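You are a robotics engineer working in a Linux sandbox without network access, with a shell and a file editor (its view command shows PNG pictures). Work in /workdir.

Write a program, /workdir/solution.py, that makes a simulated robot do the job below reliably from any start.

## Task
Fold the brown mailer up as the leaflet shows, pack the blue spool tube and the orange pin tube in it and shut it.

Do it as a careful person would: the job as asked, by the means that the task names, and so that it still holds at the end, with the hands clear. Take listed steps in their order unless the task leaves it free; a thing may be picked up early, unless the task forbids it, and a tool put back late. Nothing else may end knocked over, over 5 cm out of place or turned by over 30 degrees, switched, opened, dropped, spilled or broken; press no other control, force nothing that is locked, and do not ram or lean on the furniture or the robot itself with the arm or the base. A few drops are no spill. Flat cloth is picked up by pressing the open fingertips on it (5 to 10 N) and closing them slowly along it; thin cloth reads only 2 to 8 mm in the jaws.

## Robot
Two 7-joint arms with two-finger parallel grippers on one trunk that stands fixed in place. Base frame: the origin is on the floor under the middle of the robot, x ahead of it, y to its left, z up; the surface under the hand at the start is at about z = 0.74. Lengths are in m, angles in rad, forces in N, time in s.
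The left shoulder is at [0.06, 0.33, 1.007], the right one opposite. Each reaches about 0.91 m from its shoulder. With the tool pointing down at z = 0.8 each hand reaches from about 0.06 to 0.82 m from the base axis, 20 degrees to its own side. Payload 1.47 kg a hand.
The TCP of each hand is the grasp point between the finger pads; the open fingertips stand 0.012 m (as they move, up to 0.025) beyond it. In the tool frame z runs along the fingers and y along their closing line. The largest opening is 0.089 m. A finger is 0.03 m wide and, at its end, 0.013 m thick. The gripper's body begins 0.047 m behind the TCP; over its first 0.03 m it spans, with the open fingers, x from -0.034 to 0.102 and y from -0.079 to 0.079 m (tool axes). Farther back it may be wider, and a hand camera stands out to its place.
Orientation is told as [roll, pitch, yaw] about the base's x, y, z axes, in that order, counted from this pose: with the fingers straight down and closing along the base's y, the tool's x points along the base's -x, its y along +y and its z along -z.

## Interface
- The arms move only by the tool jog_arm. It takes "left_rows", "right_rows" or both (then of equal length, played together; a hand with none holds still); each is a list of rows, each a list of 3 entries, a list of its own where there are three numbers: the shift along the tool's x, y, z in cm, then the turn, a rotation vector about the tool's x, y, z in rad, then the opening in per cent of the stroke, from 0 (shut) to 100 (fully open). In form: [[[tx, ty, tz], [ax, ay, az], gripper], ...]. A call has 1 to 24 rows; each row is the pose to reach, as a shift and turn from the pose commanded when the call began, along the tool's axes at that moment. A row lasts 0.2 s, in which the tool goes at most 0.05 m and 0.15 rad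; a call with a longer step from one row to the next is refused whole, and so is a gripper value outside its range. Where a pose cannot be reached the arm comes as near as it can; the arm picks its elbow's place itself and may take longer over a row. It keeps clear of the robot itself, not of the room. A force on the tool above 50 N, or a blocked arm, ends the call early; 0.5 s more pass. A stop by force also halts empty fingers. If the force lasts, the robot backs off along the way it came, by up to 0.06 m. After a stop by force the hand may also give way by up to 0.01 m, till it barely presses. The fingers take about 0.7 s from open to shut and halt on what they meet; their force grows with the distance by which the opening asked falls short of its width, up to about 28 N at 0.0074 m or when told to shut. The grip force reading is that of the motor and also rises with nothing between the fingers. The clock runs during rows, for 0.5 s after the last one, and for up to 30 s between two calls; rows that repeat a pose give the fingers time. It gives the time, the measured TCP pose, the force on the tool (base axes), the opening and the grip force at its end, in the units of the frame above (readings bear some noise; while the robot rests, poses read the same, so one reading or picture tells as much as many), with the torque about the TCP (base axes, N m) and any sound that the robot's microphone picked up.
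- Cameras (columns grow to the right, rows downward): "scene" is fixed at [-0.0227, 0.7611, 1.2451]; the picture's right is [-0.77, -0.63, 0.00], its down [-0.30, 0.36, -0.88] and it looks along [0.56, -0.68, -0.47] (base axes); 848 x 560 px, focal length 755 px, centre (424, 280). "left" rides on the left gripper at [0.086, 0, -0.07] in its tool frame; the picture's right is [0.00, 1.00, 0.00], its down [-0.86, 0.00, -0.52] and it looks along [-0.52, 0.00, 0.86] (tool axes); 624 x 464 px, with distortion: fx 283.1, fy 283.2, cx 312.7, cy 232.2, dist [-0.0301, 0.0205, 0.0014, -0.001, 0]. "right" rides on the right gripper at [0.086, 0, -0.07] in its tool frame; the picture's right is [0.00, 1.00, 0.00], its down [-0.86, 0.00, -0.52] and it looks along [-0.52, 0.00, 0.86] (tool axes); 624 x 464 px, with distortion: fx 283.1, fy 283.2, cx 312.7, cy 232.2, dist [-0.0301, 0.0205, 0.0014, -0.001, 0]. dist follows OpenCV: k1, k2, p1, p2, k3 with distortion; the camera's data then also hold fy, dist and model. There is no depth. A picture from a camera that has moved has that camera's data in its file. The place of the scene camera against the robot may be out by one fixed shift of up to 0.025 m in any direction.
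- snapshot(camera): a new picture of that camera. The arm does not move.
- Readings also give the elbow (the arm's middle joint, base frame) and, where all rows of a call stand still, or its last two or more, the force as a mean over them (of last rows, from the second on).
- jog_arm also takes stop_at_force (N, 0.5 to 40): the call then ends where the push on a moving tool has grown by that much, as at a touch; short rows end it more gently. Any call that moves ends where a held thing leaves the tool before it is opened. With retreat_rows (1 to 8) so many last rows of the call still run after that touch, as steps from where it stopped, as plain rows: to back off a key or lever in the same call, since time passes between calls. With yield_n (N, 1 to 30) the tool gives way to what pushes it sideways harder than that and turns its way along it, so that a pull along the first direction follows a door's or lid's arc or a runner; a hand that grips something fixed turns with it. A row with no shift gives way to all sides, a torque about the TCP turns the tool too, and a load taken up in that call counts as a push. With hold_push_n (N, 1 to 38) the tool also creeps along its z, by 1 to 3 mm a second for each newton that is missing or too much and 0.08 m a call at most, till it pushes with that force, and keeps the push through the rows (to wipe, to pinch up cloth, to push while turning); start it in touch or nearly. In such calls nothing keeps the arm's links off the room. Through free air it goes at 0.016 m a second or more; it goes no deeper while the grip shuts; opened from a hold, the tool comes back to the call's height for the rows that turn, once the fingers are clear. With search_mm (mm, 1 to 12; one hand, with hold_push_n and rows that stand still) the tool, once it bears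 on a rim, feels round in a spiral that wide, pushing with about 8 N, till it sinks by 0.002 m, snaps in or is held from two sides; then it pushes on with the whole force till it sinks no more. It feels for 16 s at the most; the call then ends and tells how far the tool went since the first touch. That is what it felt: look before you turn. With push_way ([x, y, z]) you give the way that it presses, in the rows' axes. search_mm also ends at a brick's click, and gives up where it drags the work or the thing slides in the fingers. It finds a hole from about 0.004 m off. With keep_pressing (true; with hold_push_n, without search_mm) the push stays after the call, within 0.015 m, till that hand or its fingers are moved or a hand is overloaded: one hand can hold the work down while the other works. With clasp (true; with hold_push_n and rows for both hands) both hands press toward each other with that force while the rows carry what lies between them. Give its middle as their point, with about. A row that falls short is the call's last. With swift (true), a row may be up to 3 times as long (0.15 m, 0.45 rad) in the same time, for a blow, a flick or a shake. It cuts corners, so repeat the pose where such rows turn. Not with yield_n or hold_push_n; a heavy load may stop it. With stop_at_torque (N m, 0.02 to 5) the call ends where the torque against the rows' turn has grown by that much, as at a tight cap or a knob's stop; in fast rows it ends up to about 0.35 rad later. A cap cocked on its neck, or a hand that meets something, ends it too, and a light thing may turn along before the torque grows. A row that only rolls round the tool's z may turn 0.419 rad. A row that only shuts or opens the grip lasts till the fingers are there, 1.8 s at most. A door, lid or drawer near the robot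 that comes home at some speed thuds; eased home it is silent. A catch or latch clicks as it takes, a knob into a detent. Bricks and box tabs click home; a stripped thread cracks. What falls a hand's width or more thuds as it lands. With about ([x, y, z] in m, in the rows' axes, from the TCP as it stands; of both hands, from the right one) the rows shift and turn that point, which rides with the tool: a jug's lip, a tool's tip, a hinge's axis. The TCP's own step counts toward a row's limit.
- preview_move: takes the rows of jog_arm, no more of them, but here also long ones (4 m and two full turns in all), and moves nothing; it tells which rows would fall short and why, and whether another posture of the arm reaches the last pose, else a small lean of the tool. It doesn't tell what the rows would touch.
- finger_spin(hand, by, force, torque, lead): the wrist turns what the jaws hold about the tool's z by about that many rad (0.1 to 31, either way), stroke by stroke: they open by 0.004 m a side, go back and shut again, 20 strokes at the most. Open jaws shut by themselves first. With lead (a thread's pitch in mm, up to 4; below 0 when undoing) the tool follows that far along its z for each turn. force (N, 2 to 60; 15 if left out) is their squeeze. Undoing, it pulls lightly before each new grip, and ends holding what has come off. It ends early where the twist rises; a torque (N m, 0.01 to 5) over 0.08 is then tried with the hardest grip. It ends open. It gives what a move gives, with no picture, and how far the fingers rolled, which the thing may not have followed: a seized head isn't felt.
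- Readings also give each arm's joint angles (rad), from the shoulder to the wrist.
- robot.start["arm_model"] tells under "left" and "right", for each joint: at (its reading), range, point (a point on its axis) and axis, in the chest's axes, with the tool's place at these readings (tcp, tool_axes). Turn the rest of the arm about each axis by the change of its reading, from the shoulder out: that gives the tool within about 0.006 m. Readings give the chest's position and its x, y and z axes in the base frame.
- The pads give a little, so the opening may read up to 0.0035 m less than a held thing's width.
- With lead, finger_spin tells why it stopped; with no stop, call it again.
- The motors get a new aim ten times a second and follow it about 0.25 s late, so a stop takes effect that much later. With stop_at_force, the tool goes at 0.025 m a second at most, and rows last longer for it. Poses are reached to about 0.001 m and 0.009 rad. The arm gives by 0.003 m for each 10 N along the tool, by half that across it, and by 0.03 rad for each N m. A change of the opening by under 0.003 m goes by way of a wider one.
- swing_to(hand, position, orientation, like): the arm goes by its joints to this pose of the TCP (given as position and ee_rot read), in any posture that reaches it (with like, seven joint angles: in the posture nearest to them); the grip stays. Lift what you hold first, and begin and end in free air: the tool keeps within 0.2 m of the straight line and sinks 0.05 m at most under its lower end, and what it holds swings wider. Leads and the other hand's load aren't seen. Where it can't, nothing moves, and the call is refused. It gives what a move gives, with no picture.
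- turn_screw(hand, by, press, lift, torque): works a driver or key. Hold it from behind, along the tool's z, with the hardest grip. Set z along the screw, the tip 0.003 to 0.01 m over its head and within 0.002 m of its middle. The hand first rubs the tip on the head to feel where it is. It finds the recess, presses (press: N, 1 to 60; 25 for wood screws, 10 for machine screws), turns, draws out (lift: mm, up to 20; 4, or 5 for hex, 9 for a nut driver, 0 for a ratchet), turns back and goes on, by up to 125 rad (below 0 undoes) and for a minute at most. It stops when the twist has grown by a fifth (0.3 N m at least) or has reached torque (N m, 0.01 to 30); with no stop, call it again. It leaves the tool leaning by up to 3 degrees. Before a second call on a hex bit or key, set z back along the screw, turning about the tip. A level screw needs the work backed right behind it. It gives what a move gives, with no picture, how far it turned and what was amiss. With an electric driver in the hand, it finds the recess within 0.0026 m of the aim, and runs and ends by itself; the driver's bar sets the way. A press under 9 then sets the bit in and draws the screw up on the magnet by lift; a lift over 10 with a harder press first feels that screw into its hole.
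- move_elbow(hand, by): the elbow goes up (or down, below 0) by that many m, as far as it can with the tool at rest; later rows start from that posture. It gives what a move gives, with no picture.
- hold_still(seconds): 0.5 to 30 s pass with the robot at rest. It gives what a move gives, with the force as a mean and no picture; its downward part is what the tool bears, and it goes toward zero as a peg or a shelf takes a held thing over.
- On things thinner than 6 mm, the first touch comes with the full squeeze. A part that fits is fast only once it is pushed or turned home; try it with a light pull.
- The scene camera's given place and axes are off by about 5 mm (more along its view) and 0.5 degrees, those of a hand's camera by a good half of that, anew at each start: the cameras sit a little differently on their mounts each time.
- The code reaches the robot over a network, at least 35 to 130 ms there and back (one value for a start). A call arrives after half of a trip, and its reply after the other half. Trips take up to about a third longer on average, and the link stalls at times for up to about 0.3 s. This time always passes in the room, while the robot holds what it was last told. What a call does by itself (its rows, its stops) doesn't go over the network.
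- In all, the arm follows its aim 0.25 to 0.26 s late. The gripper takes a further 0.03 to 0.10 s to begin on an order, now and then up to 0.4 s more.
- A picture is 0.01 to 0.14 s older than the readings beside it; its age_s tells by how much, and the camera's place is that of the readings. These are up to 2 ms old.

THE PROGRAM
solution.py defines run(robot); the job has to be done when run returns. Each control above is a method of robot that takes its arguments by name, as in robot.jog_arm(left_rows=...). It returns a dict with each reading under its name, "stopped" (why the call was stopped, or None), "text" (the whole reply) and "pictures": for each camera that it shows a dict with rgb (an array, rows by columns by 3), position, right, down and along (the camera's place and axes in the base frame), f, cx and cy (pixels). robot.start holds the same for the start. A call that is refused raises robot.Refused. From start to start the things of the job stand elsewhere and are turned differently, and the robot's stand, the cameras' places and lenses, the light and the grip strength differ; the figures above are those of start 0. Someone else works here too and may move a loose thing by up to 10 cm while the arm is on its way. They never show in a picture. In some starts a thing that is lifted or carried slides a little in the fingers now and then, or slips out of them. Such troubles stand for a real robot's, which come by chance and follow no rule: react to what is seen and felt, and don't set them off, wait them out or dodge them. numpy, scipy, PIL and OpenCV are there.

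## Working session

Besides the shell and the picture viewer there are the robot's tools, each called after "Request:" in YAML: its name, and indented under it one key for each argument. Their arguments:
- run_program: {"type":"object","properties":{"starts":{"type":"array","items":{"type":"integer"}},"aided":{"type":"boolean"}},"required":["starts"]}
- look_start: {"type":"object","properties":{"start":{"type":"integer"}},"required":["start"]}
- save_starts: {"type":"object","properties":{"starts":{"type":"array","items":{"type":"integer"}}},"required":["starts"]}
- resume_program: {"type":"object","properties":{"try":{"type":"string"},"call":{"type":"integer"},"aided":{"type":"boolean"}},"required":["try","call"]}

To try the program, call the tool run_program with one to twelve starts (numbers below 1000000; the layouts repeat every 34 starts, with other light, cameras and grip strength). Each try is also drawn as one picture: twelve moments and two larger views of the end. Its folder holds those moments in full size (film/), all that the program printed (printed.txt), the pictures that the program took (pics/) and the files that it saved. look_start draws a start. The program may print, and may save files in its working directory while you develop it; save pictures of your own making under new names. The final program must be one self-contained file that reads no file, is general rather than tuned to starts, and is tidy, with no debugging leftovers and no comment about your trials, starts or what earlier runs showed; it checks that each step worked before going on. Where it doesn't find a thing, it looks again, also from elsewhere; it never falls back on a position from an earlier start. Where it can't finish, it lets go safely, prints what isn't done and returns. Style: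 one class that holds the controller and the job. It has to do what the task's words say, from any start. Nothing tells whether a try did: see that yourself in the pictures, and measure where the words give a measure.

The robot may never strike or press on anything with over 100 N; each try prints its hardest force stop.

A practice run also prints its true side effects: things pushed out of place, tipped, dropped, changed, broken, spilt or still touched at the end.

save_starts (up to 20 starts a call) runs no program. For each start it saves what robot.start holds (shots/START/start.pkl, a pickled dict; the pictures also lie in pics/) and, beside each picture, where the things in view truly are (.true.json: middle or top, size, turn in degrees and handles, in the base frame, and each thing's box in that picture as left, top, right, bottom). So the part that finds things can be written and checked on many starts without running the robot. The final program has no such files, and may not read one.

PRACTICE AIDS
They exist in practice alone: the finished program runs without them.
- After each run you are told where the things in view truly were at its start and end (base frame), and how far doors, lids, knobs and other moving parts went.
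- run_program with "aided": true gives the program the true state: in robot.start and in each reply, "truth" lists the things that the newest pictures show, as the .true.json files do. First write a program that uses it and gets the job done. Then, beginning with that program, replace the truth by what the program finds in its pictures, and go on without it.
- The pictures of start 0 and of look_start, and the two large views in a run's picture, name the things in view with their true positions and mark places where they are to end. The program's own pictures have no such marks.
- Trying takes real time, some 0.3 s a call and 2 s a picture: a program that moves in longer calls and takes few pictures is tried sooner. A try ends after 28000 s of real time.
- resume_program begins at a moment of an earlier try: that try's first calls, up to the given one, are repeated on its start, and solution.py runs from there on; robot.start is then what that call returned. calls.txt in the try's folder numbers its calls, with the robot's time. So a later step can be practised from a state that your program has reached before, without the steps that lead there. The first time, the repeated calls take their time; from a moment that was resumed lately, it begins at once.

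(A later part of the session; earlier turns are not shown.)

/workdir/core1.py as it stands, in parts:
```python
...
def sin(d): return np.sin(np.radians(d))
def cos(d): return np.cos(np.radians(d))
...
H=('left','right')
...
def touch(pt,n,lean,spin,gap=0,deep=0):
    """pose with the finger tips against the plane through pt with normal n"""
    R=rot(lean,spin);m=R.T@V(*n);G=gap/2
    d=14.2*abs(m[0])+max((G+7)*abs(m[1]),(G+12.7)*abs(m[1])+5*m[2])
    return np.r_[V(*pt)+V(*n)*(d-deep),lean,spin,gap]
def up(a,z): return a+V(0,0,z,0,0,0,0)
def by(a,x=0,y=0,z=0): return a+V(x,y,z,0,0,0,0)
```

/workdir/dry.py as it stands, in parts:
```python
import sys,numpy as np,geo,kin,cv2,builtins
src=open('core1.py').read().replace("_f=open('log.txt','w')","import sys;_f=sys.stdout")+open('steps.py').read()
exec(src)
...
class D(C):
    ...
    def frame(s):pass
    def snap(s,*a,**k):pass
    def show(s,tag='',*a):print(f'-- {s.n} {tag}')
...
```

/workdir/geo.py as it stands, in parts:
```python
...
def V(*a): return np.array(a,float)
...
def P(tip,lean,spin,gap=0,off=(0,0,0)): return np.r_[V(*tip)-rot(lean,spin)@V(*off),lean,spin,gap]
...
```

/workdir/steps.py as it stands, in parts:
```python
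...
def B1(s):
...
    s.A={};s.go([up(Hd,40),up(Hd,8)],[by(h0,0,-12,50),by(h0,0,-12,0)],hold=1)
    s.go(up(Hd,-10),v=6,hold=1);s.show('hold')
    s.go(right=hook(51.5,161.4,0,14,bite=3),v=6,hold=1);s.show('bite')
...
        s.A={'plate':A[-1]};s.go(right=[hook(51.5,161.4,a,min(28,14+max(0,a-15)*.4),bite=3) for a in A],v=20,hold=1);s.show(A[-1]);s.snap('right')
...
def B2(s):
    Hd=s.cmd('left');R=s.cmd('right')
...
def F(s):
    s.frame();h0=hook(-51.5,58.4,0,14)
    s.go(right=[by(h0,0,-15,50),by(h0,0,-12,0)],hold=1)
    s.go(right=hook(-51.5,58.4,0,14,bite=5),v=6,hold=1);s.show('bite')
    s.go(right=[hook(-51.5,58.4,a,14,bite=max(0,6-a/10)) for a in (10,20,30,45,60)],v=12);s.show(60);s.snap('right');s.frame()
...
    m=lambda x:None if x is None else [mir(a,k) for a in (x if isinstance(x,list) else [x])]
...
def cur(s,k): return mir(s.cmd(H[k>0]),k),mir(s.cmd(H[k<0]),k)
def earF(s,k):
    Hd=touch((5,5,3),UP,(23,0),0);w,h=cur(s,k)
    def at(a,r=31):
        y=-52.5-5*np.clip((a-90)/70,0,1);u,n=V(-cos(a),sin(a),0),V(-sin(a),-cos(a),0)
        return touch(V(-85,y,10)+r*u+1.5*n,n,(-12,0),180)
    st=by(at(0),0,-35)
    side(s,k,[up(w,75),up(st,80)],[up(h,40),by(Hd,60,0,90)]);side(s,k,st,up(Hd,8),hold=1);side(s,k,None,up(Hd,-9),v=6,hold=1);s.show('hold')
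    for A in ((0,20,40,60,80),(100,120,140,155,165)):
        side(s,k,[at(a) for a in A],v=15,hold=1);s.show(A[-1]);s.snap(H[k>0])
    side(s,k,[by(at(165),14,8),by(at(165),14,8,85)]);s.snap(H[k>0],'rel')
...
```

```bash
cd /workdir
tail -30 runs/027_start25/calls.txt | tr '\n' ';'; python3 - <<'EOF'
s=open('steps.py').read()
s=s[:s.index('def earF')]
s+='''
def grip(x=8,z=11,gap=0,y=0,out=4): return P((x,-51.5+y-z*sin(out),z),(25,-out),0,gap)
def pinchF(s,k):
    w,h=cur(s,k);o=grip(gap=44,y=-9);a=by(o,28,0,62)
    side(s,k,[up(w,45),P((-190,-60,110),(-10,0),170)],[up(h,40),up(a,15)]);side(s,k,None,[a,o],hold=1)
    side(s,k,None,[grip(gap=20,y=-2),grip()],v=5,hold=3);s.show('pinched');side(s,k,None,up(grip(),-6),v=6,hold=2);s.show('pressed');s.snap(H[k<0]);s.frame()
def earF(s,k):
    def at(a,r=33):
        u,n=V(-cos(a),sin(a),0),V(-sin(a),-cos(a),0)
        return touch(V(-85,-54,34)+r*u+1.5*n,n,(-12,0),170)
    st=by(at(0),0,-15)
    side(s,k,[up(st,50),st],hold=4);s.show('free')
    for A in ((0,20,40),(60,80,100),(120,140,155,168)):
        side(s,k,[at(a) for a in A],v=15,hold=4);s.show(A[-1]);s.snap(H[k>0])
    side(s,k,[by(at(168),10,14),by(at(168),5,14,45)]);s.snap(H[k>0],'rel')
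def flap(a,d=0,lean=35,bite=0,y=-25,L=123.3):
    u,n,f=V(-cos(a),0,sin(a)),V(-sin(a),0,-cos(a)),V(-sin(lean),0,cos(lean))
    E=V(-88.3,y,1.5)+(L-bite)*u+1.5*n
    return P(E-d*(f if a<90-lean else u),(-lean,0),180,off=(-14.2,0,0))
def S1(s,k):
    s.frame();st=up(flap(0,15,bite=2),33);hi=by(grip(),0,12,46)
    side(s,k,[by(st,-10,0,70),by(st,-25)],[grip(),hi],hold=1);s.show('lifted');s.snap(H[k<0])
    side(s,k,st,v=8,hold=1);s.show('bite')
    side(s,k,[flap(25,15,bite=5),flap(35,15,bite=5),flap(40,17,bite=5)],[by(grip(),0,3,23),grip(),up(grip(),-6)],v=8,hold=4);s.show(40);s.snap(H[k>0])
    side(s,k,[flap(a,20,bite=3) for a in (50,60,75,90)],v=20,hold=4);s.show(90);s.snap(H[k>0])
    side(s,k,[flap(a,20) for a in (70,50,42)]+[by(flap(42,20),-25,0,0)]);s.snap(H[k>0],'rel')
def roll(a,f,lean=25,gap=45,r=44,y=-10):
    """inner finger on the inner wall; outer wall at a, top folded by f"""
    d=lambda t:V(-cos(t),0,sin(t));n=V(-sin(a+f),0,-cos(a+f))
    pt=V(-88.3,y,1.5)+59*d(a)+6.7*d(a+f/2)+r*d(a+f)+1.5*n
    return by(touch(pt,n,(-lean,0),-90),-gap/2*cos(lean),0,-gap/2*sin(lean))+V(0,0,0,0,0,0,gap)
def jaw(z,gap,lean=0,y=-5,x=-90): return P((x+gap/2*cos(lean),y,z+gap/2*sin(lean)),(-lean,0),-90,gap)
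def S2(s,k):
    s.frame();w,h=cur(s,k);st=by(roll(45,0,35),-25)
    side(s,k,[P((-260,-20,110),(-10,0),180),P((-260,-20,110),(-10,0),-90),st])
    side(s,k,[roll(45,0,35),roll(60,0,35),roll(75,0,30),roll(90,0)],v=20,hold=3);s.show('up');s.snap(H[k>0])
    side(s,k,[roll(91,f) for f in (15,30,45)],v=12,hold=4);s.show(45);s.snap(H[k>0])
    side(s,k,[roll(91,f) for f in (60,75,90)],v=12,hold=4);s.show(90);s.snap(H[k>0])
    side(s,k,[jaw(36,46,12),jaw(28,40)],v=8,hold=4);s.show(135);s.snap(H[k>0])
    side(s,k,[jaw(18,28),jaw(15,18)],v=4,hold=4);s.show(165);s.snap(H[k>0])
    side(s,k,[jaw(15,10),jaw(15,10)-V(0,0,0,0,0,0,10)],v=4,hold=4);s.show(180);s.snap(H[k>0])
    side(s,k,[jaw(15,10)+V(0,0,0,0,0,0,20),jaw(80,10)+V(0,0,0,0,0,0,20)]);s.snap(H[k>0],'rel')
'''
open('steps.py','w').write(s)
EOF
python3 dry.py "s=D(touch((0,18,3),UP,(0,20),90),by(hook(-51.5,58.4,65,14),30,-10,50),{'fw':86,'bw':19});pinchF(s,-1);earF(s,-1);s.A['lfe']=85;S1(s,-1);S2(s,-1)"
```

```text
27 40.6 s jog_arm;28 40.7 s snapshot;29 42.1 s jog_arm;30 43.5 s jog_arm;31 45.5 s jog_arm;32 45.5 s snapshot;33 48.8 s jog_arm;34 48.8 s snapshot;35 50.6 s jog_arm;36 50.7 s snapshot;37 56.9 s jog_arm;38 60.5 s jog_arm;39 61.9 s jog_arm;40 63.3 s jog_arm;41 65.4 s jog_arm;42 65.5 s snapshot;43 67.3 s jog_arm;44 67.4 s snapshot;45 68.8 s jog_arm;46 68.9 s snapshot;47 71.5 s jog_arm;48 72.7 s jog_arm;49 74.1 s jog_arm;50 77.7 s jog_arm;51 77.8 s snapshot;52 80.2 s jog_arm;53 80.2 s snapshot;54 81.8 s jog_arm;55 81.9 s snapshot;56 82.0 s snapshot;1     l412 q[ 0.2 -0.5 -0.   2.8  0.2  0.8  1.5]
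2   r[2.3, rfe, cam, 3.2, fw, body] 
3   r[0.0, fw, finger, 2.5, rfe, cam] 
-- 3 pinched
4   r[-1.9, fw, body, -0.8, rfe, cam] 
-- 4 pressed
5   r[-1.9, fw, body, -0.8, rfe, cam]  l412 q[ 0.5 -0.2 -0.   2.9  0.5  0.4  1.5]
-- 5 free
6  l[-2.9, lfe, finger] r[-1.9, fw, body, -0.8, rfe, cam]  l412 q[ 0.5 -0.1 -0.   2.8  0.5  0.4  1.4]
-- 6 40
7   r[-1.9, fw, body, -0.8, rfe, cam] 
-- 7 100
8   r[-1.9, fw, body, -0.8, rfe, cam] 
-- 8 168
9 hh 20 motor  r[-1.9, fw, body, -0.8, rfe, cam] 
-- 10 lifted
-- 11 bite
12   r[-1.9, fw, body, -0.8, rfe, cam] 
-- 12 40
13   r[-1.9, fw, body, -0.8, rfe, cam] 
-- 13 90
14   r[-1.9, fw, body, -0.8, rfe, cam] 
15   r[-1.9, fw, body, -0.8, rfe, cam]  l412 REACH 12 q[ 1.4 -0.8 -1.6  2.7 -0.3  0.6 -3.1] l480 REACH 222 q[-0.8  0.2  0.7  2.4  0.7  0.8 -3.1]
16   r[-1.9, fw, body, -0.8, rfe, cam]  l412 REACH 79 q[ 0.7 -0.2 -0.4  2.6  0.6  0.7 -3.1] l480 REACH 9 q[-1.3  0.3  1.5  2.4  0.2  0.6 -3.1]
-- 16 up
17   r[-1.9, fw, body, -0.8, rfe, cam]  l412 REACH 80 q[ 0.6 -0.1 -0.2  2.6  0.7  0.6 -3.1] l480 REACH 89 q[ 0.2  0.1  0.1  2.4  0.7  0.7 -3.1]
-- 17 45
18   r[-1.9, fw, body, -0.8, rfe, cam]  l412 REACH 109 q[ 0.5 -0.  -0.   2.6  0.9  0.5 -3.1] l480 REACH 88 q[ 0.   0.2  0.4  2.4  0.7  0.6 -3.1]
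-- 18 90
19 hh 9 body  r[-1.9, fw, body, -0.8, rfe, cam]  l480 q[ 0.5  0.2 -0.   2.3  0.2  0.6 -2.9]
-- 19 135
20 hh 10 body  r[-1.9, fw, body, -0.8, rfe, cam] 
-- 20 165
21 hh 18 body l[-3.3, lfe, finger] r[-1.9, fw, body, -0.8, rfe, cam] 
-- 21 180
22 hh 20 body  r[-1.9, fw, body, -0.8, rfe, cam] 
```

```bash
cd /workdir && ls
```

```text
core0.py
core1.py
dry.py
e1.py
e2.py
e3.py
e4.py
e5.py
e6.py
e7.py
e8.py
e9.py
geo.py
j.py
kin.py
mont.py
opt.py
pics
rect.py
runs
shots
solution.py
start0
steps.py
view
```

```bash
cd /workdir && cat core1.py steps.py j.py
```

```text
import numpy as np,time
T0=time.time()
from scipy.spatial.transform import Rotation as Rot
R0=np.diag([-1.,1.,-1.])
def rv(v): return Rot.from_rotvec(np.asarray(v,float)).as_matrix()
def Rx(d): return rv([np.radians(d),0,0])
def Ry(d): return rv([0,np.radians(d),0])
def Rz(d): return rv([0,0,np.radians(d)])
def V(*a): return np.array(a,float)
def sin(d): return np.sin(np.radians(d))
def cos(d): return np.cos(np.radians(d))
def tipz(gap): return 12+55*(np.sqrt(1-((gap/2-8.94)/55)**2)-0.7643)
def rot(lean,spin): return rv(np.radians([-lean[1],lean[0],0]))@Rz(spin-180)@R0
def P(tip,lean,spin,gap=0,off=(0,0,0)):
    """pose vector: finger tip (mm), lean of the body (deg, x and y), camera azimuth, gap (mm)"""
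    return np.r_[V(*tip)-rot(lean,spin)@V(*off),lean,spin,gap]
W=Rz(90)
H=('left','right')
np.set_printoptions(suppress=True,linewidth=200)
_f=open('log.txt','w')
def print(*a):
    _f.write(' '.join(str(x) for x in a)+'\n');_f.flush()
class Stop(Exception):pass
class C:
    def __init__(s,robot):
        s.r=robot;s.st=robot.start;s.at={};s.T={};s.truth(s.st);s.o=V(0,0,0);s.yaw=0
        for h,k in zip(H,(1,-1)):
            q=s.st[h+'_joint angles'];d=W@(V(*s.st[h+'_position'])-V(.06,.33*k,0))
            s.at[h]=s.meas(h,np.degrees(np.arctan2(d[1],d[0])+k*q[6]))
            if s.at[h][6]<2:s.at[h][6]=0
    def truth(s,st):
        t=st.get('truth') or []
        if isinstance(t,dict):t=t.get('things',[])
        new={x['name'].replace('brown mailer ',''):x for x in t};s.T.update(new);return new
    def where(s,n='brown mailer'):
        m=s.T[n];return W@(V(*m['centre'])-V(0,0,.74))*1000,(m['yaw']+270)%360-180
    def frame(s):
        s.o,s.yaw=s.where();s.o[2]=0
    def snap(s,cam='scene',tag=''):
        r=s.r.snapshot(camera=cam);n=s.truth(r)
        ab=lambda k:''.join(w[0] for w in k.split())
        m=n.get('brown mailer')
        if m:p,y=s.where();m=np.round(Rz(-s.yaw)@(p-s.o)),y-s.yaw,m.get('tilt')
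        print('  SNAP',tag,cam[0],m,' '.join(f"{ab(k)}={x['now']:.0f}" for k,x in sorted(n.items()) if 'now' in x and abs(x['now'])>1.5))
        return r
    def meas(s,h,near=None):
        R=W@Rot.from_euler('xyz',s.st[h+'_ee_rot']).as_matrix()@R0;gap=min(88.8,1000*s.st[h+'_finger_gap'])
        p=W@(V(*s.st[h+'_position'])-V(0,0,.74))*1000+R[:,2]*tipz(gap)
        u=-R[:,2];n=np.hypot(u[0],u[1]);lean=u[:2]/max(n,1e-9)*np.degrees(np.arctan2(n,u[2]))
        x=rv(np.radians([lean[1],-lean[0],0]))@R[:,0];near=s.at[h][5] if near is None else near
        return np.r_[p,lean,near+(np.degrees(np.arctan2(x[1],x[0]))-near+180)%360-180,gap]
    def world(s,a):
        M=Rz(s.yaw);return np.r_[s.o+M@a[:3],M[:2,:2]@a[3:5],a[5]+s.yaw,a[6]]
    def local(s,a):
        M=Rz(-s.yaw);return np.r_[M@(a[:3]-s.o),M[:2,:2]@a[3:5],a[5]-s.yaw,a[6]]
    def now(s,h): return s.local(s.meas(h))
    def cmd(s,h): return s.local(s.at[h])
    def F(s,h): return Rz(-s.yaw)@W@V(*s.st[h+'_wrist_force'])
    def show(s,tag='',H=H):
        print(tag,'t',s.st['t'],f'({time.time()-T0:.0f})',' | '.join(f"{h[0]} {np.round(s.now(h)[:3],1)} F{np.round(s.F(h),1)}"+(f" gap{s.now(h)[6]:.1f}" if s.now(h)[6]>.8 else '') for h in H),(s.st['stopped'] or '')[:40],s.st.get('sound') or '')
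    def tcp(s,a):
        R=rot(a[3:5],a[5]);return a[:3]-R[:,2]*tipz(a[6]),R
    def rows(s,h,L):
        p,R=s.tcp(s.at[h]);out=[]
        for a in L:
            q,Q=s.tcp(a);out.append([(R.T@(q-p)/10).tolist(),Rot.from_matrix(R.T@Q).as_rotvec().tolist(),float(np.clip(a[6]/.888,0,100))])
        return out
    def go(s,left=None,right=None,v=40,w=7.5,hold=0,soft=False,**kw):
        ways={h:[s.world(a) for a in (x if isinstance(x,list) else [x])] for h,x in (('left',left),('right',right)) if x is not None}
        rows={h:[] for h in ways};last={h:s.at[h] for h in ways}
        for i in range(max(map(len,ways.values()))):
            nxt={h:x[min(i,len(x)-1)] for h,x in ways.items()};k=1
            for h in ways:
                (p,R),(q,Q)=s.tcp(last[h]),s.tcp(nxt[h]);d=nxt[h]-last[h]
                k=max(k,int(max(np.linalg.norm(q-p)/v,np.linalg.norm(d[:3])/v,(np.linalg.norm(d[3:5])**2+d[5]**2)**.5/w,abs(d[6])/25))+1)
            for h in ways:rows[h]+=[last[h]+(nxt[h]-last[h])*j/k for j in range(1,k+1)]
            last=nxt
        for h in ways: rows[h]+=[rows[h][-1]]*hold
        for a in range(0,len(rows[h]),24):
            s.st=s.r.jog_arm(**{h+'_rows':s.rows(h,rows[h][a:a+24]) for h in ways},**kw)
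            for h in ways:s.at[h]=rows[h][a:a+24][-1]
            extra=[l for l in s.st['text'].split('\n') if not l.startswith(('t:','left_','right_','chest','left joints','right joints','hardest','stops so'))]
            if extra: print('   >>',[e[:170] for e in extra])
            short=any('out of reach' in e for e in extra)
            if 'hold_push_n' in kw or s.st['stopped'] or short:
                for h in ways:s.at[h]=np.r_[s.meas(h)[:6],s.at[h][6]]
            if s.st['stopped'] or short:
                if not soft:s.show('STOP');s.snap();raise Stop
                return s.st['stopped'] or 'short'
def run(robot):
    s=C(robot)
    try:job(s)
    except Stop:pass
def touch(pt,n,lean,spin,gap=0,deep=0):
    """pose with the finger tips against the plane through pt with normal n"""
    R=rot(lean,spin);m=R.T@V(*n);G=gap/2
    d=14.2*abs(m[0])+max((G+7)*abs(m[1]),(G+12.7)*abs(m[1])+5*m[2])
    return np.r_[V(*pt)+V(*n)*(d-deep),lean,spin,gap]
def up(a,z): return a+V(0,0,z,0,0,0,0)
def by(a,x=0,y=0,z=0): return a+V(x,y,z,0,0,0,0)
UP=(0,0,1)
def drag(s,X,Y):
    for it in range(3):
        s.frame();e=V(X,Y,0)-s.o
        if np.linalg.norm(e)<3 and abs(s.yaw)<1.5:break
        L,R=P((-120,0,3),(0,0),90),P((120,0,3),(0,0),90)
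        s.go(up(L,12),up(R,12),hold=1)
        s.go(up(L,-6),up(R,-6),v=6,hold=1)
        s.o=s.o+1.2*e;s.yaw*=-0.2
        s.go(up(L,-6),up(R,-6),v=8,w=2.5,hold=1);s.go(up(L,25),up(R,25));s.snap('left','drag')
    s.frame()
def hook(pivot,L,a,d,x=35,lean=27,bite=0):
    u,n,f=V(0,-cos(a),sin(a)),V(0,-sin(a),-cos(a)),V(0,-sin(lean),cos(lean))
    E=V(x,pivot,1.5)+(L-bite)*u+1.5*n
    return P(E-d*(f if a<90-lean else u),(0,-lean),270,off=(-14.2,0,0))
def B1(s):
    Hd=touch((15,88,3),UP,(0,22),90);h0=hook(51.5,161.4,0,14)
    s.A={};s.go([up(Hd,40),up(Hd,8)],[by(h0,0,-12,50),by(h0,0,-12,0)],hold=1)
    s.go(up(Hd,-10),v=6,hold=1);s.show('hold')
    s.go(right=hook(51.5,161.4,0,14,bite=3),v=6,hold=1);s.show('bite')
    for A in ((5,10,15,20,30),(40,50,62)):
        s.A={'plate':A[-1]};s.go(right=[hook(51.5,161.4,a,min(28,14+max(0,a-15)*.4),bite=3) for a in A],v=20,hold=1);s.show(A[-1]);s.snap('right')
    s.A={'plate':22};s.go(right=[hook(51.5,161.4,a,28) for a in (45,30,18)]+[by(hook(51.5,161.4,18,28),0,-25,0)]);s.snap('right','rel')
def B2(s):
    Hd=s.cmd('left');R=s.cmd('right')
    at=lambda a:touch(V(0,51.5-33*cos(a)+1.5*sin(a),1.5+33*sin(a)+1.5*cos(a)),(0,sin(a),cos(a)),(0,20),90)
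    s.go([up(Hd,25),by(at(25),0,4,8)],[by(R,0,-20,0)]);s.snap('left')
    s.A={'bw':22};s.go([at(a) for a in (25,12,0)],v=8);s.go(up(at(0),-9),v=6,hold=1);s.show('down');s.snap('left')
def F(s):
    s.frame();h0=hook(-51.5,58.4,0,14)
    s.go(right=[by(h0,0,-15,50),by(h0,0,-12,0)],hold=1)
    s.go(right=hook(-51.5,58.4,0,14,bite=5),v=6,hold=1);s.show('bite')
    s.go(right=[hook(-51.5,58.4,a,14,bite=max(0,6-a/10)) for a in (10,20,30,45,60)],v=12);s.show(60);s.snap('right');s.frame()
    s.A={'bw':22,'fw':140};s.go(right=[hook(-51.5,58.4,a,12) for a in (75,90,105,120,135,143)],v=12,hold=2);s.show('over');s.snap('right')
    s.A={'bw':22,'fw':73};s.go(right=[hook(-51.5,58.4,a,14) for a in (120,95,70)]+[by(hook(-51.5,58.4,65,14),0,-10,10),by(hook(-51.5,58.4,65,14),30,-10,50)]);s.snap('right','rel')
def mir(a,k):
    """pose written for the left side, for side k (-1 left, +1 right)"""
    return a if k<0 else V(-a[0],a[1],a[2],-a[3],a[4],180-a[5],a[6])
def side(s,k,work=None,help=None,**kw):
    m=lambda x:None if x is None else [mir(a,k) for a in (x if isinstance(x,list) else [x])]
    return s.go(*((m(work),m(help)) if k<0 else (m(help),m(work))),**kw)
def cur(s,k): return mir(s.cmd(H[k>0]),k),mir(s.cmd(H[k<0]),k)

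def grip(x=8,z=11,gap=0,y=0,out=4): return P((x,-51.5+y-z*sin(out),z),(25,-out),0,gap)
def pinchF(s,k):
    w,h=cur(s,k);o=grip(gap=44,y=-9);a=by(o,28,0,62)
    side(s,k,[up(w,45),P((-190,-60,110),(-10,0),170)],[up(h,40),up(a,15)]);side(s,k,None,[a,o],hold=1)
    side(s,k,None,[grip(gap=20,y=-2),grip()],v=5,hold=3);s.show('pinched');side(s,k,None,up(grip(),-6),v=6,hold=2);s.show('pressed');s.snap(H[k<0]);s.frame()
def earF(s,k):
    def at(a,r=33):
        u,n=V(-cos(a),sin(a),0),V(-sin(a),-cos(a),0)
        return touch(V(-85,-54,34)+r*u+1.5*n,n,(-12,0),170)
    st=by(at(0),0,-15)
    side(s,k,[up(st,50),st],hold=4);s.show('free')
    for A in ((0,20,40),(60,80,100),(120,140,155,168)):
        side(s,k,[at(a) for a in A],v=15,hold=4);s.show(A[-1]);s.snap(H[k>0])
    side(s,k,[by(at(168),10,14),by(at(168),5,14,45)]);s.snap(H[k>0],'rel')
def flap(a,d=0,lean=35,bite=0,y=-25,L=123.3):
    u,n,f=V(-cos(a),0,sin(a)),V(-sin(a),0,-cos(a)),V(-sin(lean),0,cos(lean))
    E=V(-88.3,y,1.5)+(L-bite)*u+1.5*n
    return P(E-d*(f if a<90-lean else u),(-lean,0),180,off=(-14.2,0,0))
def S1(s,k):
    s.frame();st=up(flap(0,15,bite=2),33);hi=by(grip(),0,12,46)
    side(s,k,[by(st,-10,0,70),by(st,-25)],[grip(),hi],hold=1);s.show('lifted');s.snap(H[k<0])
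    side(s,k,st,v=8,hold=1);s.show('bite')
    side(s,k,[flap(25,15,bite=5),flap(35,15,bite=5),flap(40,17,bite=5)],[by(grip(),0,3,23),grip(),up(grip(),-6)],v=8,hold=4);s.show(40);s.snap(H[k>0])
    side(s,k,[flap(a,20,bite=3) for a in (50,60,75,90)],v=20,hold=4);s.show(90);s.snap(H[k>0])
    side(s,k,[flap(a,20) for a in (70,50,42)]+[by(flap(42,20),-25,0,0)]);s.snap(H[k>0],'rel')
def roll(a,f,lean=25,gap=45,r=44,y=-10):
    """inner finger on the inner wall; outer wall at a, top folded by f"""
    d=lambda t:V(-cos(t),0,sin(t));n=V(-sin(a+f),0,-cos(a+f))
    pt=V(-88.3,y,1.5)+59*d(a)+6.7*d(a+f/2)+r*d(a+f)+1.5*n
    return by(touch(pt,n,(-lean,0),-90),-gap/2*cos(lean),0,-gap/2*sin(lean))+V(0,0,0,0,0,0,gap)
def jaw(z,gap,lean=0,y=-5,x=-90): return P((x+gap/2*cos(lean),y,z+gap/2*sin(lean)),(-lean,0),-90,gap)
def S2(s,k):
    s.frame();w,h=cur(s,k);st=by(roll(45,0,35),-25)
    side(s,k,[P((-260,-20,110),(-10,0),180),P((-260,-20,110),(-10,0),-90),st])
    side(s,k,[roll(45,0,35),roll(60,0,35),roll(75,0,30),roll(90,0)],v=20,hold=3);s.show('up');s.snap(H[k>0])
    side(s,k,[roll(91,f) for f in (15,30,45)],v=12,hold=4);s.show(45);s.snap(H[k>0])
    side(s,k,[roll(91,f) for f in (60,75,90)],v=12,hold=4);s.show(90);s.snap(H[k>0])
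    side(s,k,[jaw(36,46,12),jaw(28,40)],v=8,hold=4);s.show(135);s.snap(H[k>0])
    side(s,k,[jaw(18,28),jaw(15,18)],v=4,hold=4);s.show(165);s.snap(H[k>0])
    side(s,k,[jaw(15,10),jaw(15,10)-V(0,0,0,0,0,0,10)],v=4,hold=4);s.show(180);s.snap(H[k>0])
    side(s,k,[jaw(15,10)+V(0,0,0,0,0,0,20),jaw(80,10)+V(0,0,0,0,0,0,20)]);s.snap(H[k>0],'rel')
def job(s):
    s.snap('left');s.frame();B1(s);B2(s);F(s);earF(s,-1);S1(s,-1);s.snap()
```

```bash
cd /workdir && cat geo.py dry.py opt.py
```

```text
import numpy as np,cv2,itertools
from scipy.spatial import ConvexHull
from scipy.spatial.transform import Rotation as Rot
import kin
R0=np.diag([-1.,1.,-1.])
def rv(v): return Rot.from_rotvec(np.asarray(v,float)).as_matrix()
def Rx(d): return rv([np.radians(d),0,0])
def Ry(d): return rv([0,np.radians(d),0])
def Rz(d): return rv([0,0,np.radians(d)])
def V(*a): return np.array(a,float)
def tipz(g):
    c=(g/100*0.0888/2-0.00894)/0.055
    return 12+55*(np.sqrt(1-c*c)-0.7643)
def tool(az,tilt,spin):
    a=np.radians(az)
    return rv(V(-np.sin(a),np.cos(a),0)*np.radians(tilt))@Rz(spin-180)@R0
def bx(x,y,z): return np.array(list(itertools.product(x,y,z)),float)
def cyl(r,z): return np.array([[r*np.cos(a),r*np.sin(a),h] for a in np.arange(0,6.28,.5236) for h in z])
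class Part:
    def __init__(s,name,v,step=6):
        s.name=name;h=ConvexHull(v);s.v=v;s.tri=v[h.simplices];s.n=h.equations[:,:3];s.eq=np.unique(np.round(h.equations,4),axis=0)
        P=[]
        for a,b,c in s.tri:
            n=int(max(np.linalg.norm(a-b),np.linalg.norm(b-c),np.linalg.norm(a-c))/step)+1
            P+=[a+(b-a)*i/n+(c-a)*j/n for i in range(n+1) for j in range(n+1-i)]
        P=np.array(P);s.p=P[np.unique(np.round(P/(step*.7)),axis=0,return_index=True)[1]];s.p=np.vstack([s.p,v])
    def sd(s,P): return (P@s.eq[:,:3].T+s.eq[:,3]).max(1)
_H={}
def hand(g):
    g=round(g)
    if g in _H:return _H[g]
    G=g*.444;t=tipz(g);L=[]
    for k in (1,-1):
        m=V(1,k,1)
        L.append(Part('tip',np.vstack([bx((-14.2,14.2),(G,G+7),(t,)),bx((-14.2,14.2),(G,G+12.7),(t-5,t-38))])*m,4))
        L.append(Part('finger',np.vstack([bx((-14,14),(G+2,G+12.7),(t-14,)),bx((-14,14),(G+6,G+34),(t-62,))])*m))
        L.append(Part('knuckle',np.array([[x,y,z] for x in(-7,7) for y,z in((50,-95),(50,-75),(66,-47),(76,-47),(87,-72))],float)*m))
    L.append(Part('body',np.vstack([bx((-26,26),(-50,50),(-47,)),bx((-33,33),(-52,52),(-90,)),cyl(40,(-150,)),bx((-20,20),(-48,48),(-146,))]),8))
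    L.append(Part('cam',bx((-14,14),(-14,14),(-24,2))@Ry(-31).T+V(86,0,-70)))
    L.append(Part('brk',np.vstack([bx((36,),(-5,5),(-128,-116)),bx((86,),(-5,5),(-92,-80))])))
    L.append(Part('motor',bx((-58,-30),(-22,22),(-125,-80)),8))
    L.append(Part('wrist',cyl(42,(-150,-285)),12))
    _H[g]=L;return L
def pose(tip,R,g=0,off=(0,0,0)): return V(*tip)-R@(V(*off)+V(0,0,tipz(g))),R,g
def hpts(ps,skip=()):
    p,R,g=ps;return np.vstack([q.p for q in hand(g) if q.name not in skip])@R.T+p
def dist(ps,P,skip=()):
    p,R,g=ps;Q=(P-p)@R
    return min((q.sd(Q).min(),q.name) for q in hand(g) if q.name not in skip)
def hh(a,b): return max(dist(a,hpts(b)),dist(b,hpts(a)))
EAR=[(0,3),(45,3),(49,6.5),(49,39.5),(19,57),(0,58.4)]
WING=[(0,1.5),(14,4.5),(29,13),(43,27),(52,44),(52,75),(0,93)]
def panels(A):
    """name -> (3D polygon, normal); A: angles fw,bw,lid,tuck,lfe,rfe,lbe,rbe,lw,rw,lo,lt,li,ro,rt,ri"""
    a=lambda k:A.get(k,0);out={}
    def add(n,o,R,poly): out[n]=(np.array([[x,y,0] for x,y in poly])@R.T+o,R[:,2])
    add('base',V(0,0,1.5),np.eye(3),[(-88,-51.5),(88,-51.5),(88,51.5),(-88,51.5)])
    for n,k in (('f',-1),('b',1)):
        o=V(0,51.5*k,1.5);R=Rx(k*a(n+'w'))
        add(n+'w',o,R,[(-85,0),(85,0),(85,58.4*k),(-85,58.4*k)])
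        for m,j in (('l',-1),('r',1)):
            add(m+n+'e',o+R@V(85*j,0,0),R@Ry(-j*a(m+n+'e')),[(u*j,h*k) for u,h in EAR])
    o=o+R@V(0,59.1,0);R=R@Rx(a('lid'));add('lid',o,R,[(-77,0),(77,0),(77,99.4),(-77,99.4)])
    for m,j in (('l',-1),('r',1)): add(m+'w',o+R@V(77*j,0,0),R@Ry(-j*a(m+'w')),[(u*j,h) for u,h in WING])
    add('tuck',o+R@V(0,99.4,0),R@Rx(a('tuck')),[(-73.5,0),(73.5,0),(73.5,30),(66,46),(52,52),(-52,52),(-66,46),(-73.5,30)])
    for m,j in (('l',-1),('r',1)):
        o=V(88.3*j,0,1.5);R=np.eye(3)
        for n,L,w in (('o',59,52),('t',6.7,50),('i',57.6,48)):
            R=R@Ry(-j*a(m+n));add(m+n,o,R,[(0,-w),(L*j,-w),(L*j,w),(0,w)]);o=o+R@V(L*j,0,0)
    return out
def ppts(poly,step=5):
    P=[];c=poly.mean(0)
    for a,b in zip(poly,np.roll(poly,-1,0)):
        n=int(max(np.linalg.norm(a-b),np.linalg.norm(a-c))/step)+1
        P+=[a+(b-a)*i/n+(c-a)*j/n for i in range(n+1) for j in range(0,n+1-i,2)]
    return np.array(P)
def clear(ps,A,skip=(),touch=(),lim=8):
    """list of (distance, panel, part) under lim; panels in touch ignore finger tips"""
    r=[]
    for n,(poly,nz) in panels(A).items():
        if n in skip:continue
        d,q=dist(ps,ppts(poly),('tip',) if n in touch else ())
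        if d-1.5<lim:r.append((round(d-1.5,1),n,q))
    z=hpts(ps,('tip',))[:,2].min()
    if z<lim:r.append((round(z,1),'table',''))
    return sorted(r)
def draw(A,hands,views=((-90,0),(0,0),(-90,89),(-60,30)),sc=1.1,W=440,cen=(0,0,70)):
    ims=[]
    for az,el in views:
        e=Rz(az)@Ry(-el)@V(1,0,0);r=Rz(az)@V(0,1,0);u=np.cross(e,r);F=[]
        for n,(poly,nz) in panels(A).items():F.append((poly,V(90,140,190)*(.55+.45*abs(nz@V(.3,-.5,.8))),1))
        for i,(p,R,g) in enumerate(hands):
            for q in hand(g):
                for t,n in zip(q.tri,q.n):
                    if (R@n)@e>0:F.append((t@R.T+p,(V(230,230,230) if q.name in('body','wrist') else V(110,110,110))*V(1,1-.15*i,1)*(.6+.4*(R@n)@e),0))
        im=np.full((W,W,3),255,'u1')
        for poly,c,ln in sorted(F,key=lambda f:(f[0]@e).mean()):
            q=poly-V(*cen);uv=np.stack([W/2+q@r*sc,W/2-q@u*sc],1).astype('i4')
            cv2.fillPoly(im,[uv],c.tolist())
            if ln:cv2.polylines(im,[uv],True,(0,0,0),1)
        ims.append(im)
    return np.hstack(ims)
def rot(lean,spin): return rv(np.radians([-lean[1],lean[0],0]))@Rz(spin-180)@R0
def P(tip,lean,spin,gap=0,off=(0,0,0)): return np.r_[V(*tip)-rot(lean,spin)@V(*off),lean,spin,gap]
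def ps(a):
    R=rot(a[3:5],a[5]);g=a[6]/.888;return a[:3]-R[:,2]*tipz(g),R,g
import sys,numpy as np,geo,kin,cv2,builtins
src=open('core1.py').read().replace("_f=open('log.txt','w')","import sys;_f=sys.stdout")+open('steps.py').read()
exec(src)
def out(*a):
    t=' '.join(map(str,a)).replace('l[]','').replace('r[]','').replace('(','').replace(')','')
    if len(t.strip())>3:print(t)
class D(C):
    def __init__(s,L,R,A={}):
        s.o=V(0,0,0);s.yaw=0;s.at={'left':L,'right':R};s.A=A;s.n=0;s.ims=[];s.q={};s.T={};s.st={'text':'','t':0};s.pic=()
    def frame(s):pass
    def snap(s,*a,**k):pass
    def show(s,tag='',*a):print(f'-- {s.n} {tag}')
    def meas(s,h,near=None):return s.at[h]
    def F(s,h):return V(0,0,0)
    def arm(s,h,a,Y):
        p,R=s.tcp(a);p=W.T@(p+V(X0,Y,0))/1000+V(0,0,.74);R=W.T@R;k=1 if h=='left' else -1
        d=W@(p-V(.06,.33*k,0));c=np.degrees(np.arctan2(d[1],d[0]))
        q=s.q.get((h,Y),[k*np.radians(c-90),0,0,1.5,0,1.3,k*np.radians(a[5]-c)]);q,e=kin.ik(h,p,R,q,k=.15);s.q[h,Y]=q
        Pj=kin.fk(h,q)[2];w=''
        if e>.002:w+=f' {h[0]}{Y} REACH {e*1000:.0f} q{np.round(q,1)}'
        elif abs(q[6])>2.85 or q[3]>2.75:w+=f' {h[0]}{Y} q{np.round(q,1)}'
        if h=='right' and Pj[:,1].min()<-.37:w+=f' wall{Pj[:,1].min():.2f}'
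        return w
    def go(s,left=None,right=None,**kw):
        ways={h:(x if isinstance(x,list) else [x]) for h,x in (('left',left),('right',right)) if x is not None};hh=(99,'');w=''
        for i in range(max(map(len,ways.values()))):
            old=dict(s.at)
            for h,x in ways.items():s.at[h]=x[min(i,len(x)-1)]
            for u in (.33,.66,1):
                a={h:old[h]+(s.at[h]-old[h])*u for h in H};hh=min(hh,geo.hh(geo.ps(a['left']),geo.ps(a['right'])))
                ww=''.join(s.arm(h,a[h],Y) for h in ways for Y in (412,480));w=ww or w
        s.n+=1;A=dict(s.A)
        if 'plate' in A:
            A['bw']=A['plate'];M=Rx(-A['plate']);c=V(0,51.5,1.5);pose=lambda h:(M.T@(geo.ps(s.at[h])[0]-c)+c,M.T@geo.ps(s.at[h])[1],s.at[h][6]/.888)
        else:pose=lambda h:geo.ps(s.at[h])
        out(s.n,f'hh {hh[0]:.0f} {hh[1]}' if hh[0]<25 else '',' '.join(h[0]+str([x for x in geo.clear(pose(h),A,touch=list(geo.panels(A)),lim=5) if not(x[1]=='table' and ('plate' in A or x[0]>0 or s.at[h][1]<-95)) and not(x[2]=='finger' and x[0]>0)][:3]) for h in H).replace("'",'').replace('np.float64',''),w)
        if s.n in s.pic:s.ims.append(geo.draw(A,[pose(h) for h in H],W=380,sc=.85));cv2.imwrite('view/m.png',np.vstack(s.ims))
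X0=-40
exec(sys.argv[1])
import sys;sys.argv=[sys.argv[0],'pass']
exec(open('dry.py').read())
FING=False
def search(h,states,lx=range(-50,51,10),ly=range(-30,31,10),spins=None,top=6,cap=30,maxlean=56):
    """states: (fn(lean,spin)->pose, A, other pose or None)"""
    s=D(None,None);res=[];pre=[]
    for f,A,o in states:
        A=dict(A);pl=A.pop('plate',None)
        if pl is not None:A['bw']=pl
        Pn=np.vstack([geo.ppts(p,8) for p,n in geo.panels(A).values()])
        if pl is not None:c=V(0,51.5,1.5);Pn=(Pn-c)@Rx(-pl).T+c
        pre.append((f,Pn,None if o is None else geo.hpts(geo.ps(o))[::3]))
    for x in lx:
      for y in ly:
        if np.hypot(x,y)>maxlean:continue
        for sp in spins or (range(-90,211,30) if h=='left' else range(0,271,30)):
            m=(cap,'')
            for i,(f,Pn,O) in enumerate(pre):
                a=f((x,y),sp);p=geo.ps(a);near=lambda Q:Q[np.linalg.norm(Q-p[0],axis=1)<330]
                d=geo.dist(p,near(Pn),('tip','finger'));d2=geo.dist(p,near(Pn[Pn[:,2]>25]),('tip',)) if FING else d;d=min(d,d2);m=min(m,(d[0]-1.5,f'{i} card {d[1]}'))
                m=min(m,(geo.hpts(p,('tip','finger'))[:,2].min(),f'{i} table'))
                if O is not None:d=geo.dist(p,O);m=min(m,(d[0],f'{i} hand {d[1]}'))
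                if m[0]<0:break
            res.append((round(m[0]-0.05*np.hypot(x,y),1),(x,y),sp,m[1]))
    res.sort(reverse=True);k=0
    for r in res[:60]:
        s.q={};w=''.join(s.arm(h,f(r[1],r[2]),Y) for f,_,_ in pre for Y in (412,480))
        if 'REACH' not in w:
            print(r,w[:60]);k+=1
            if k>=top:break
```

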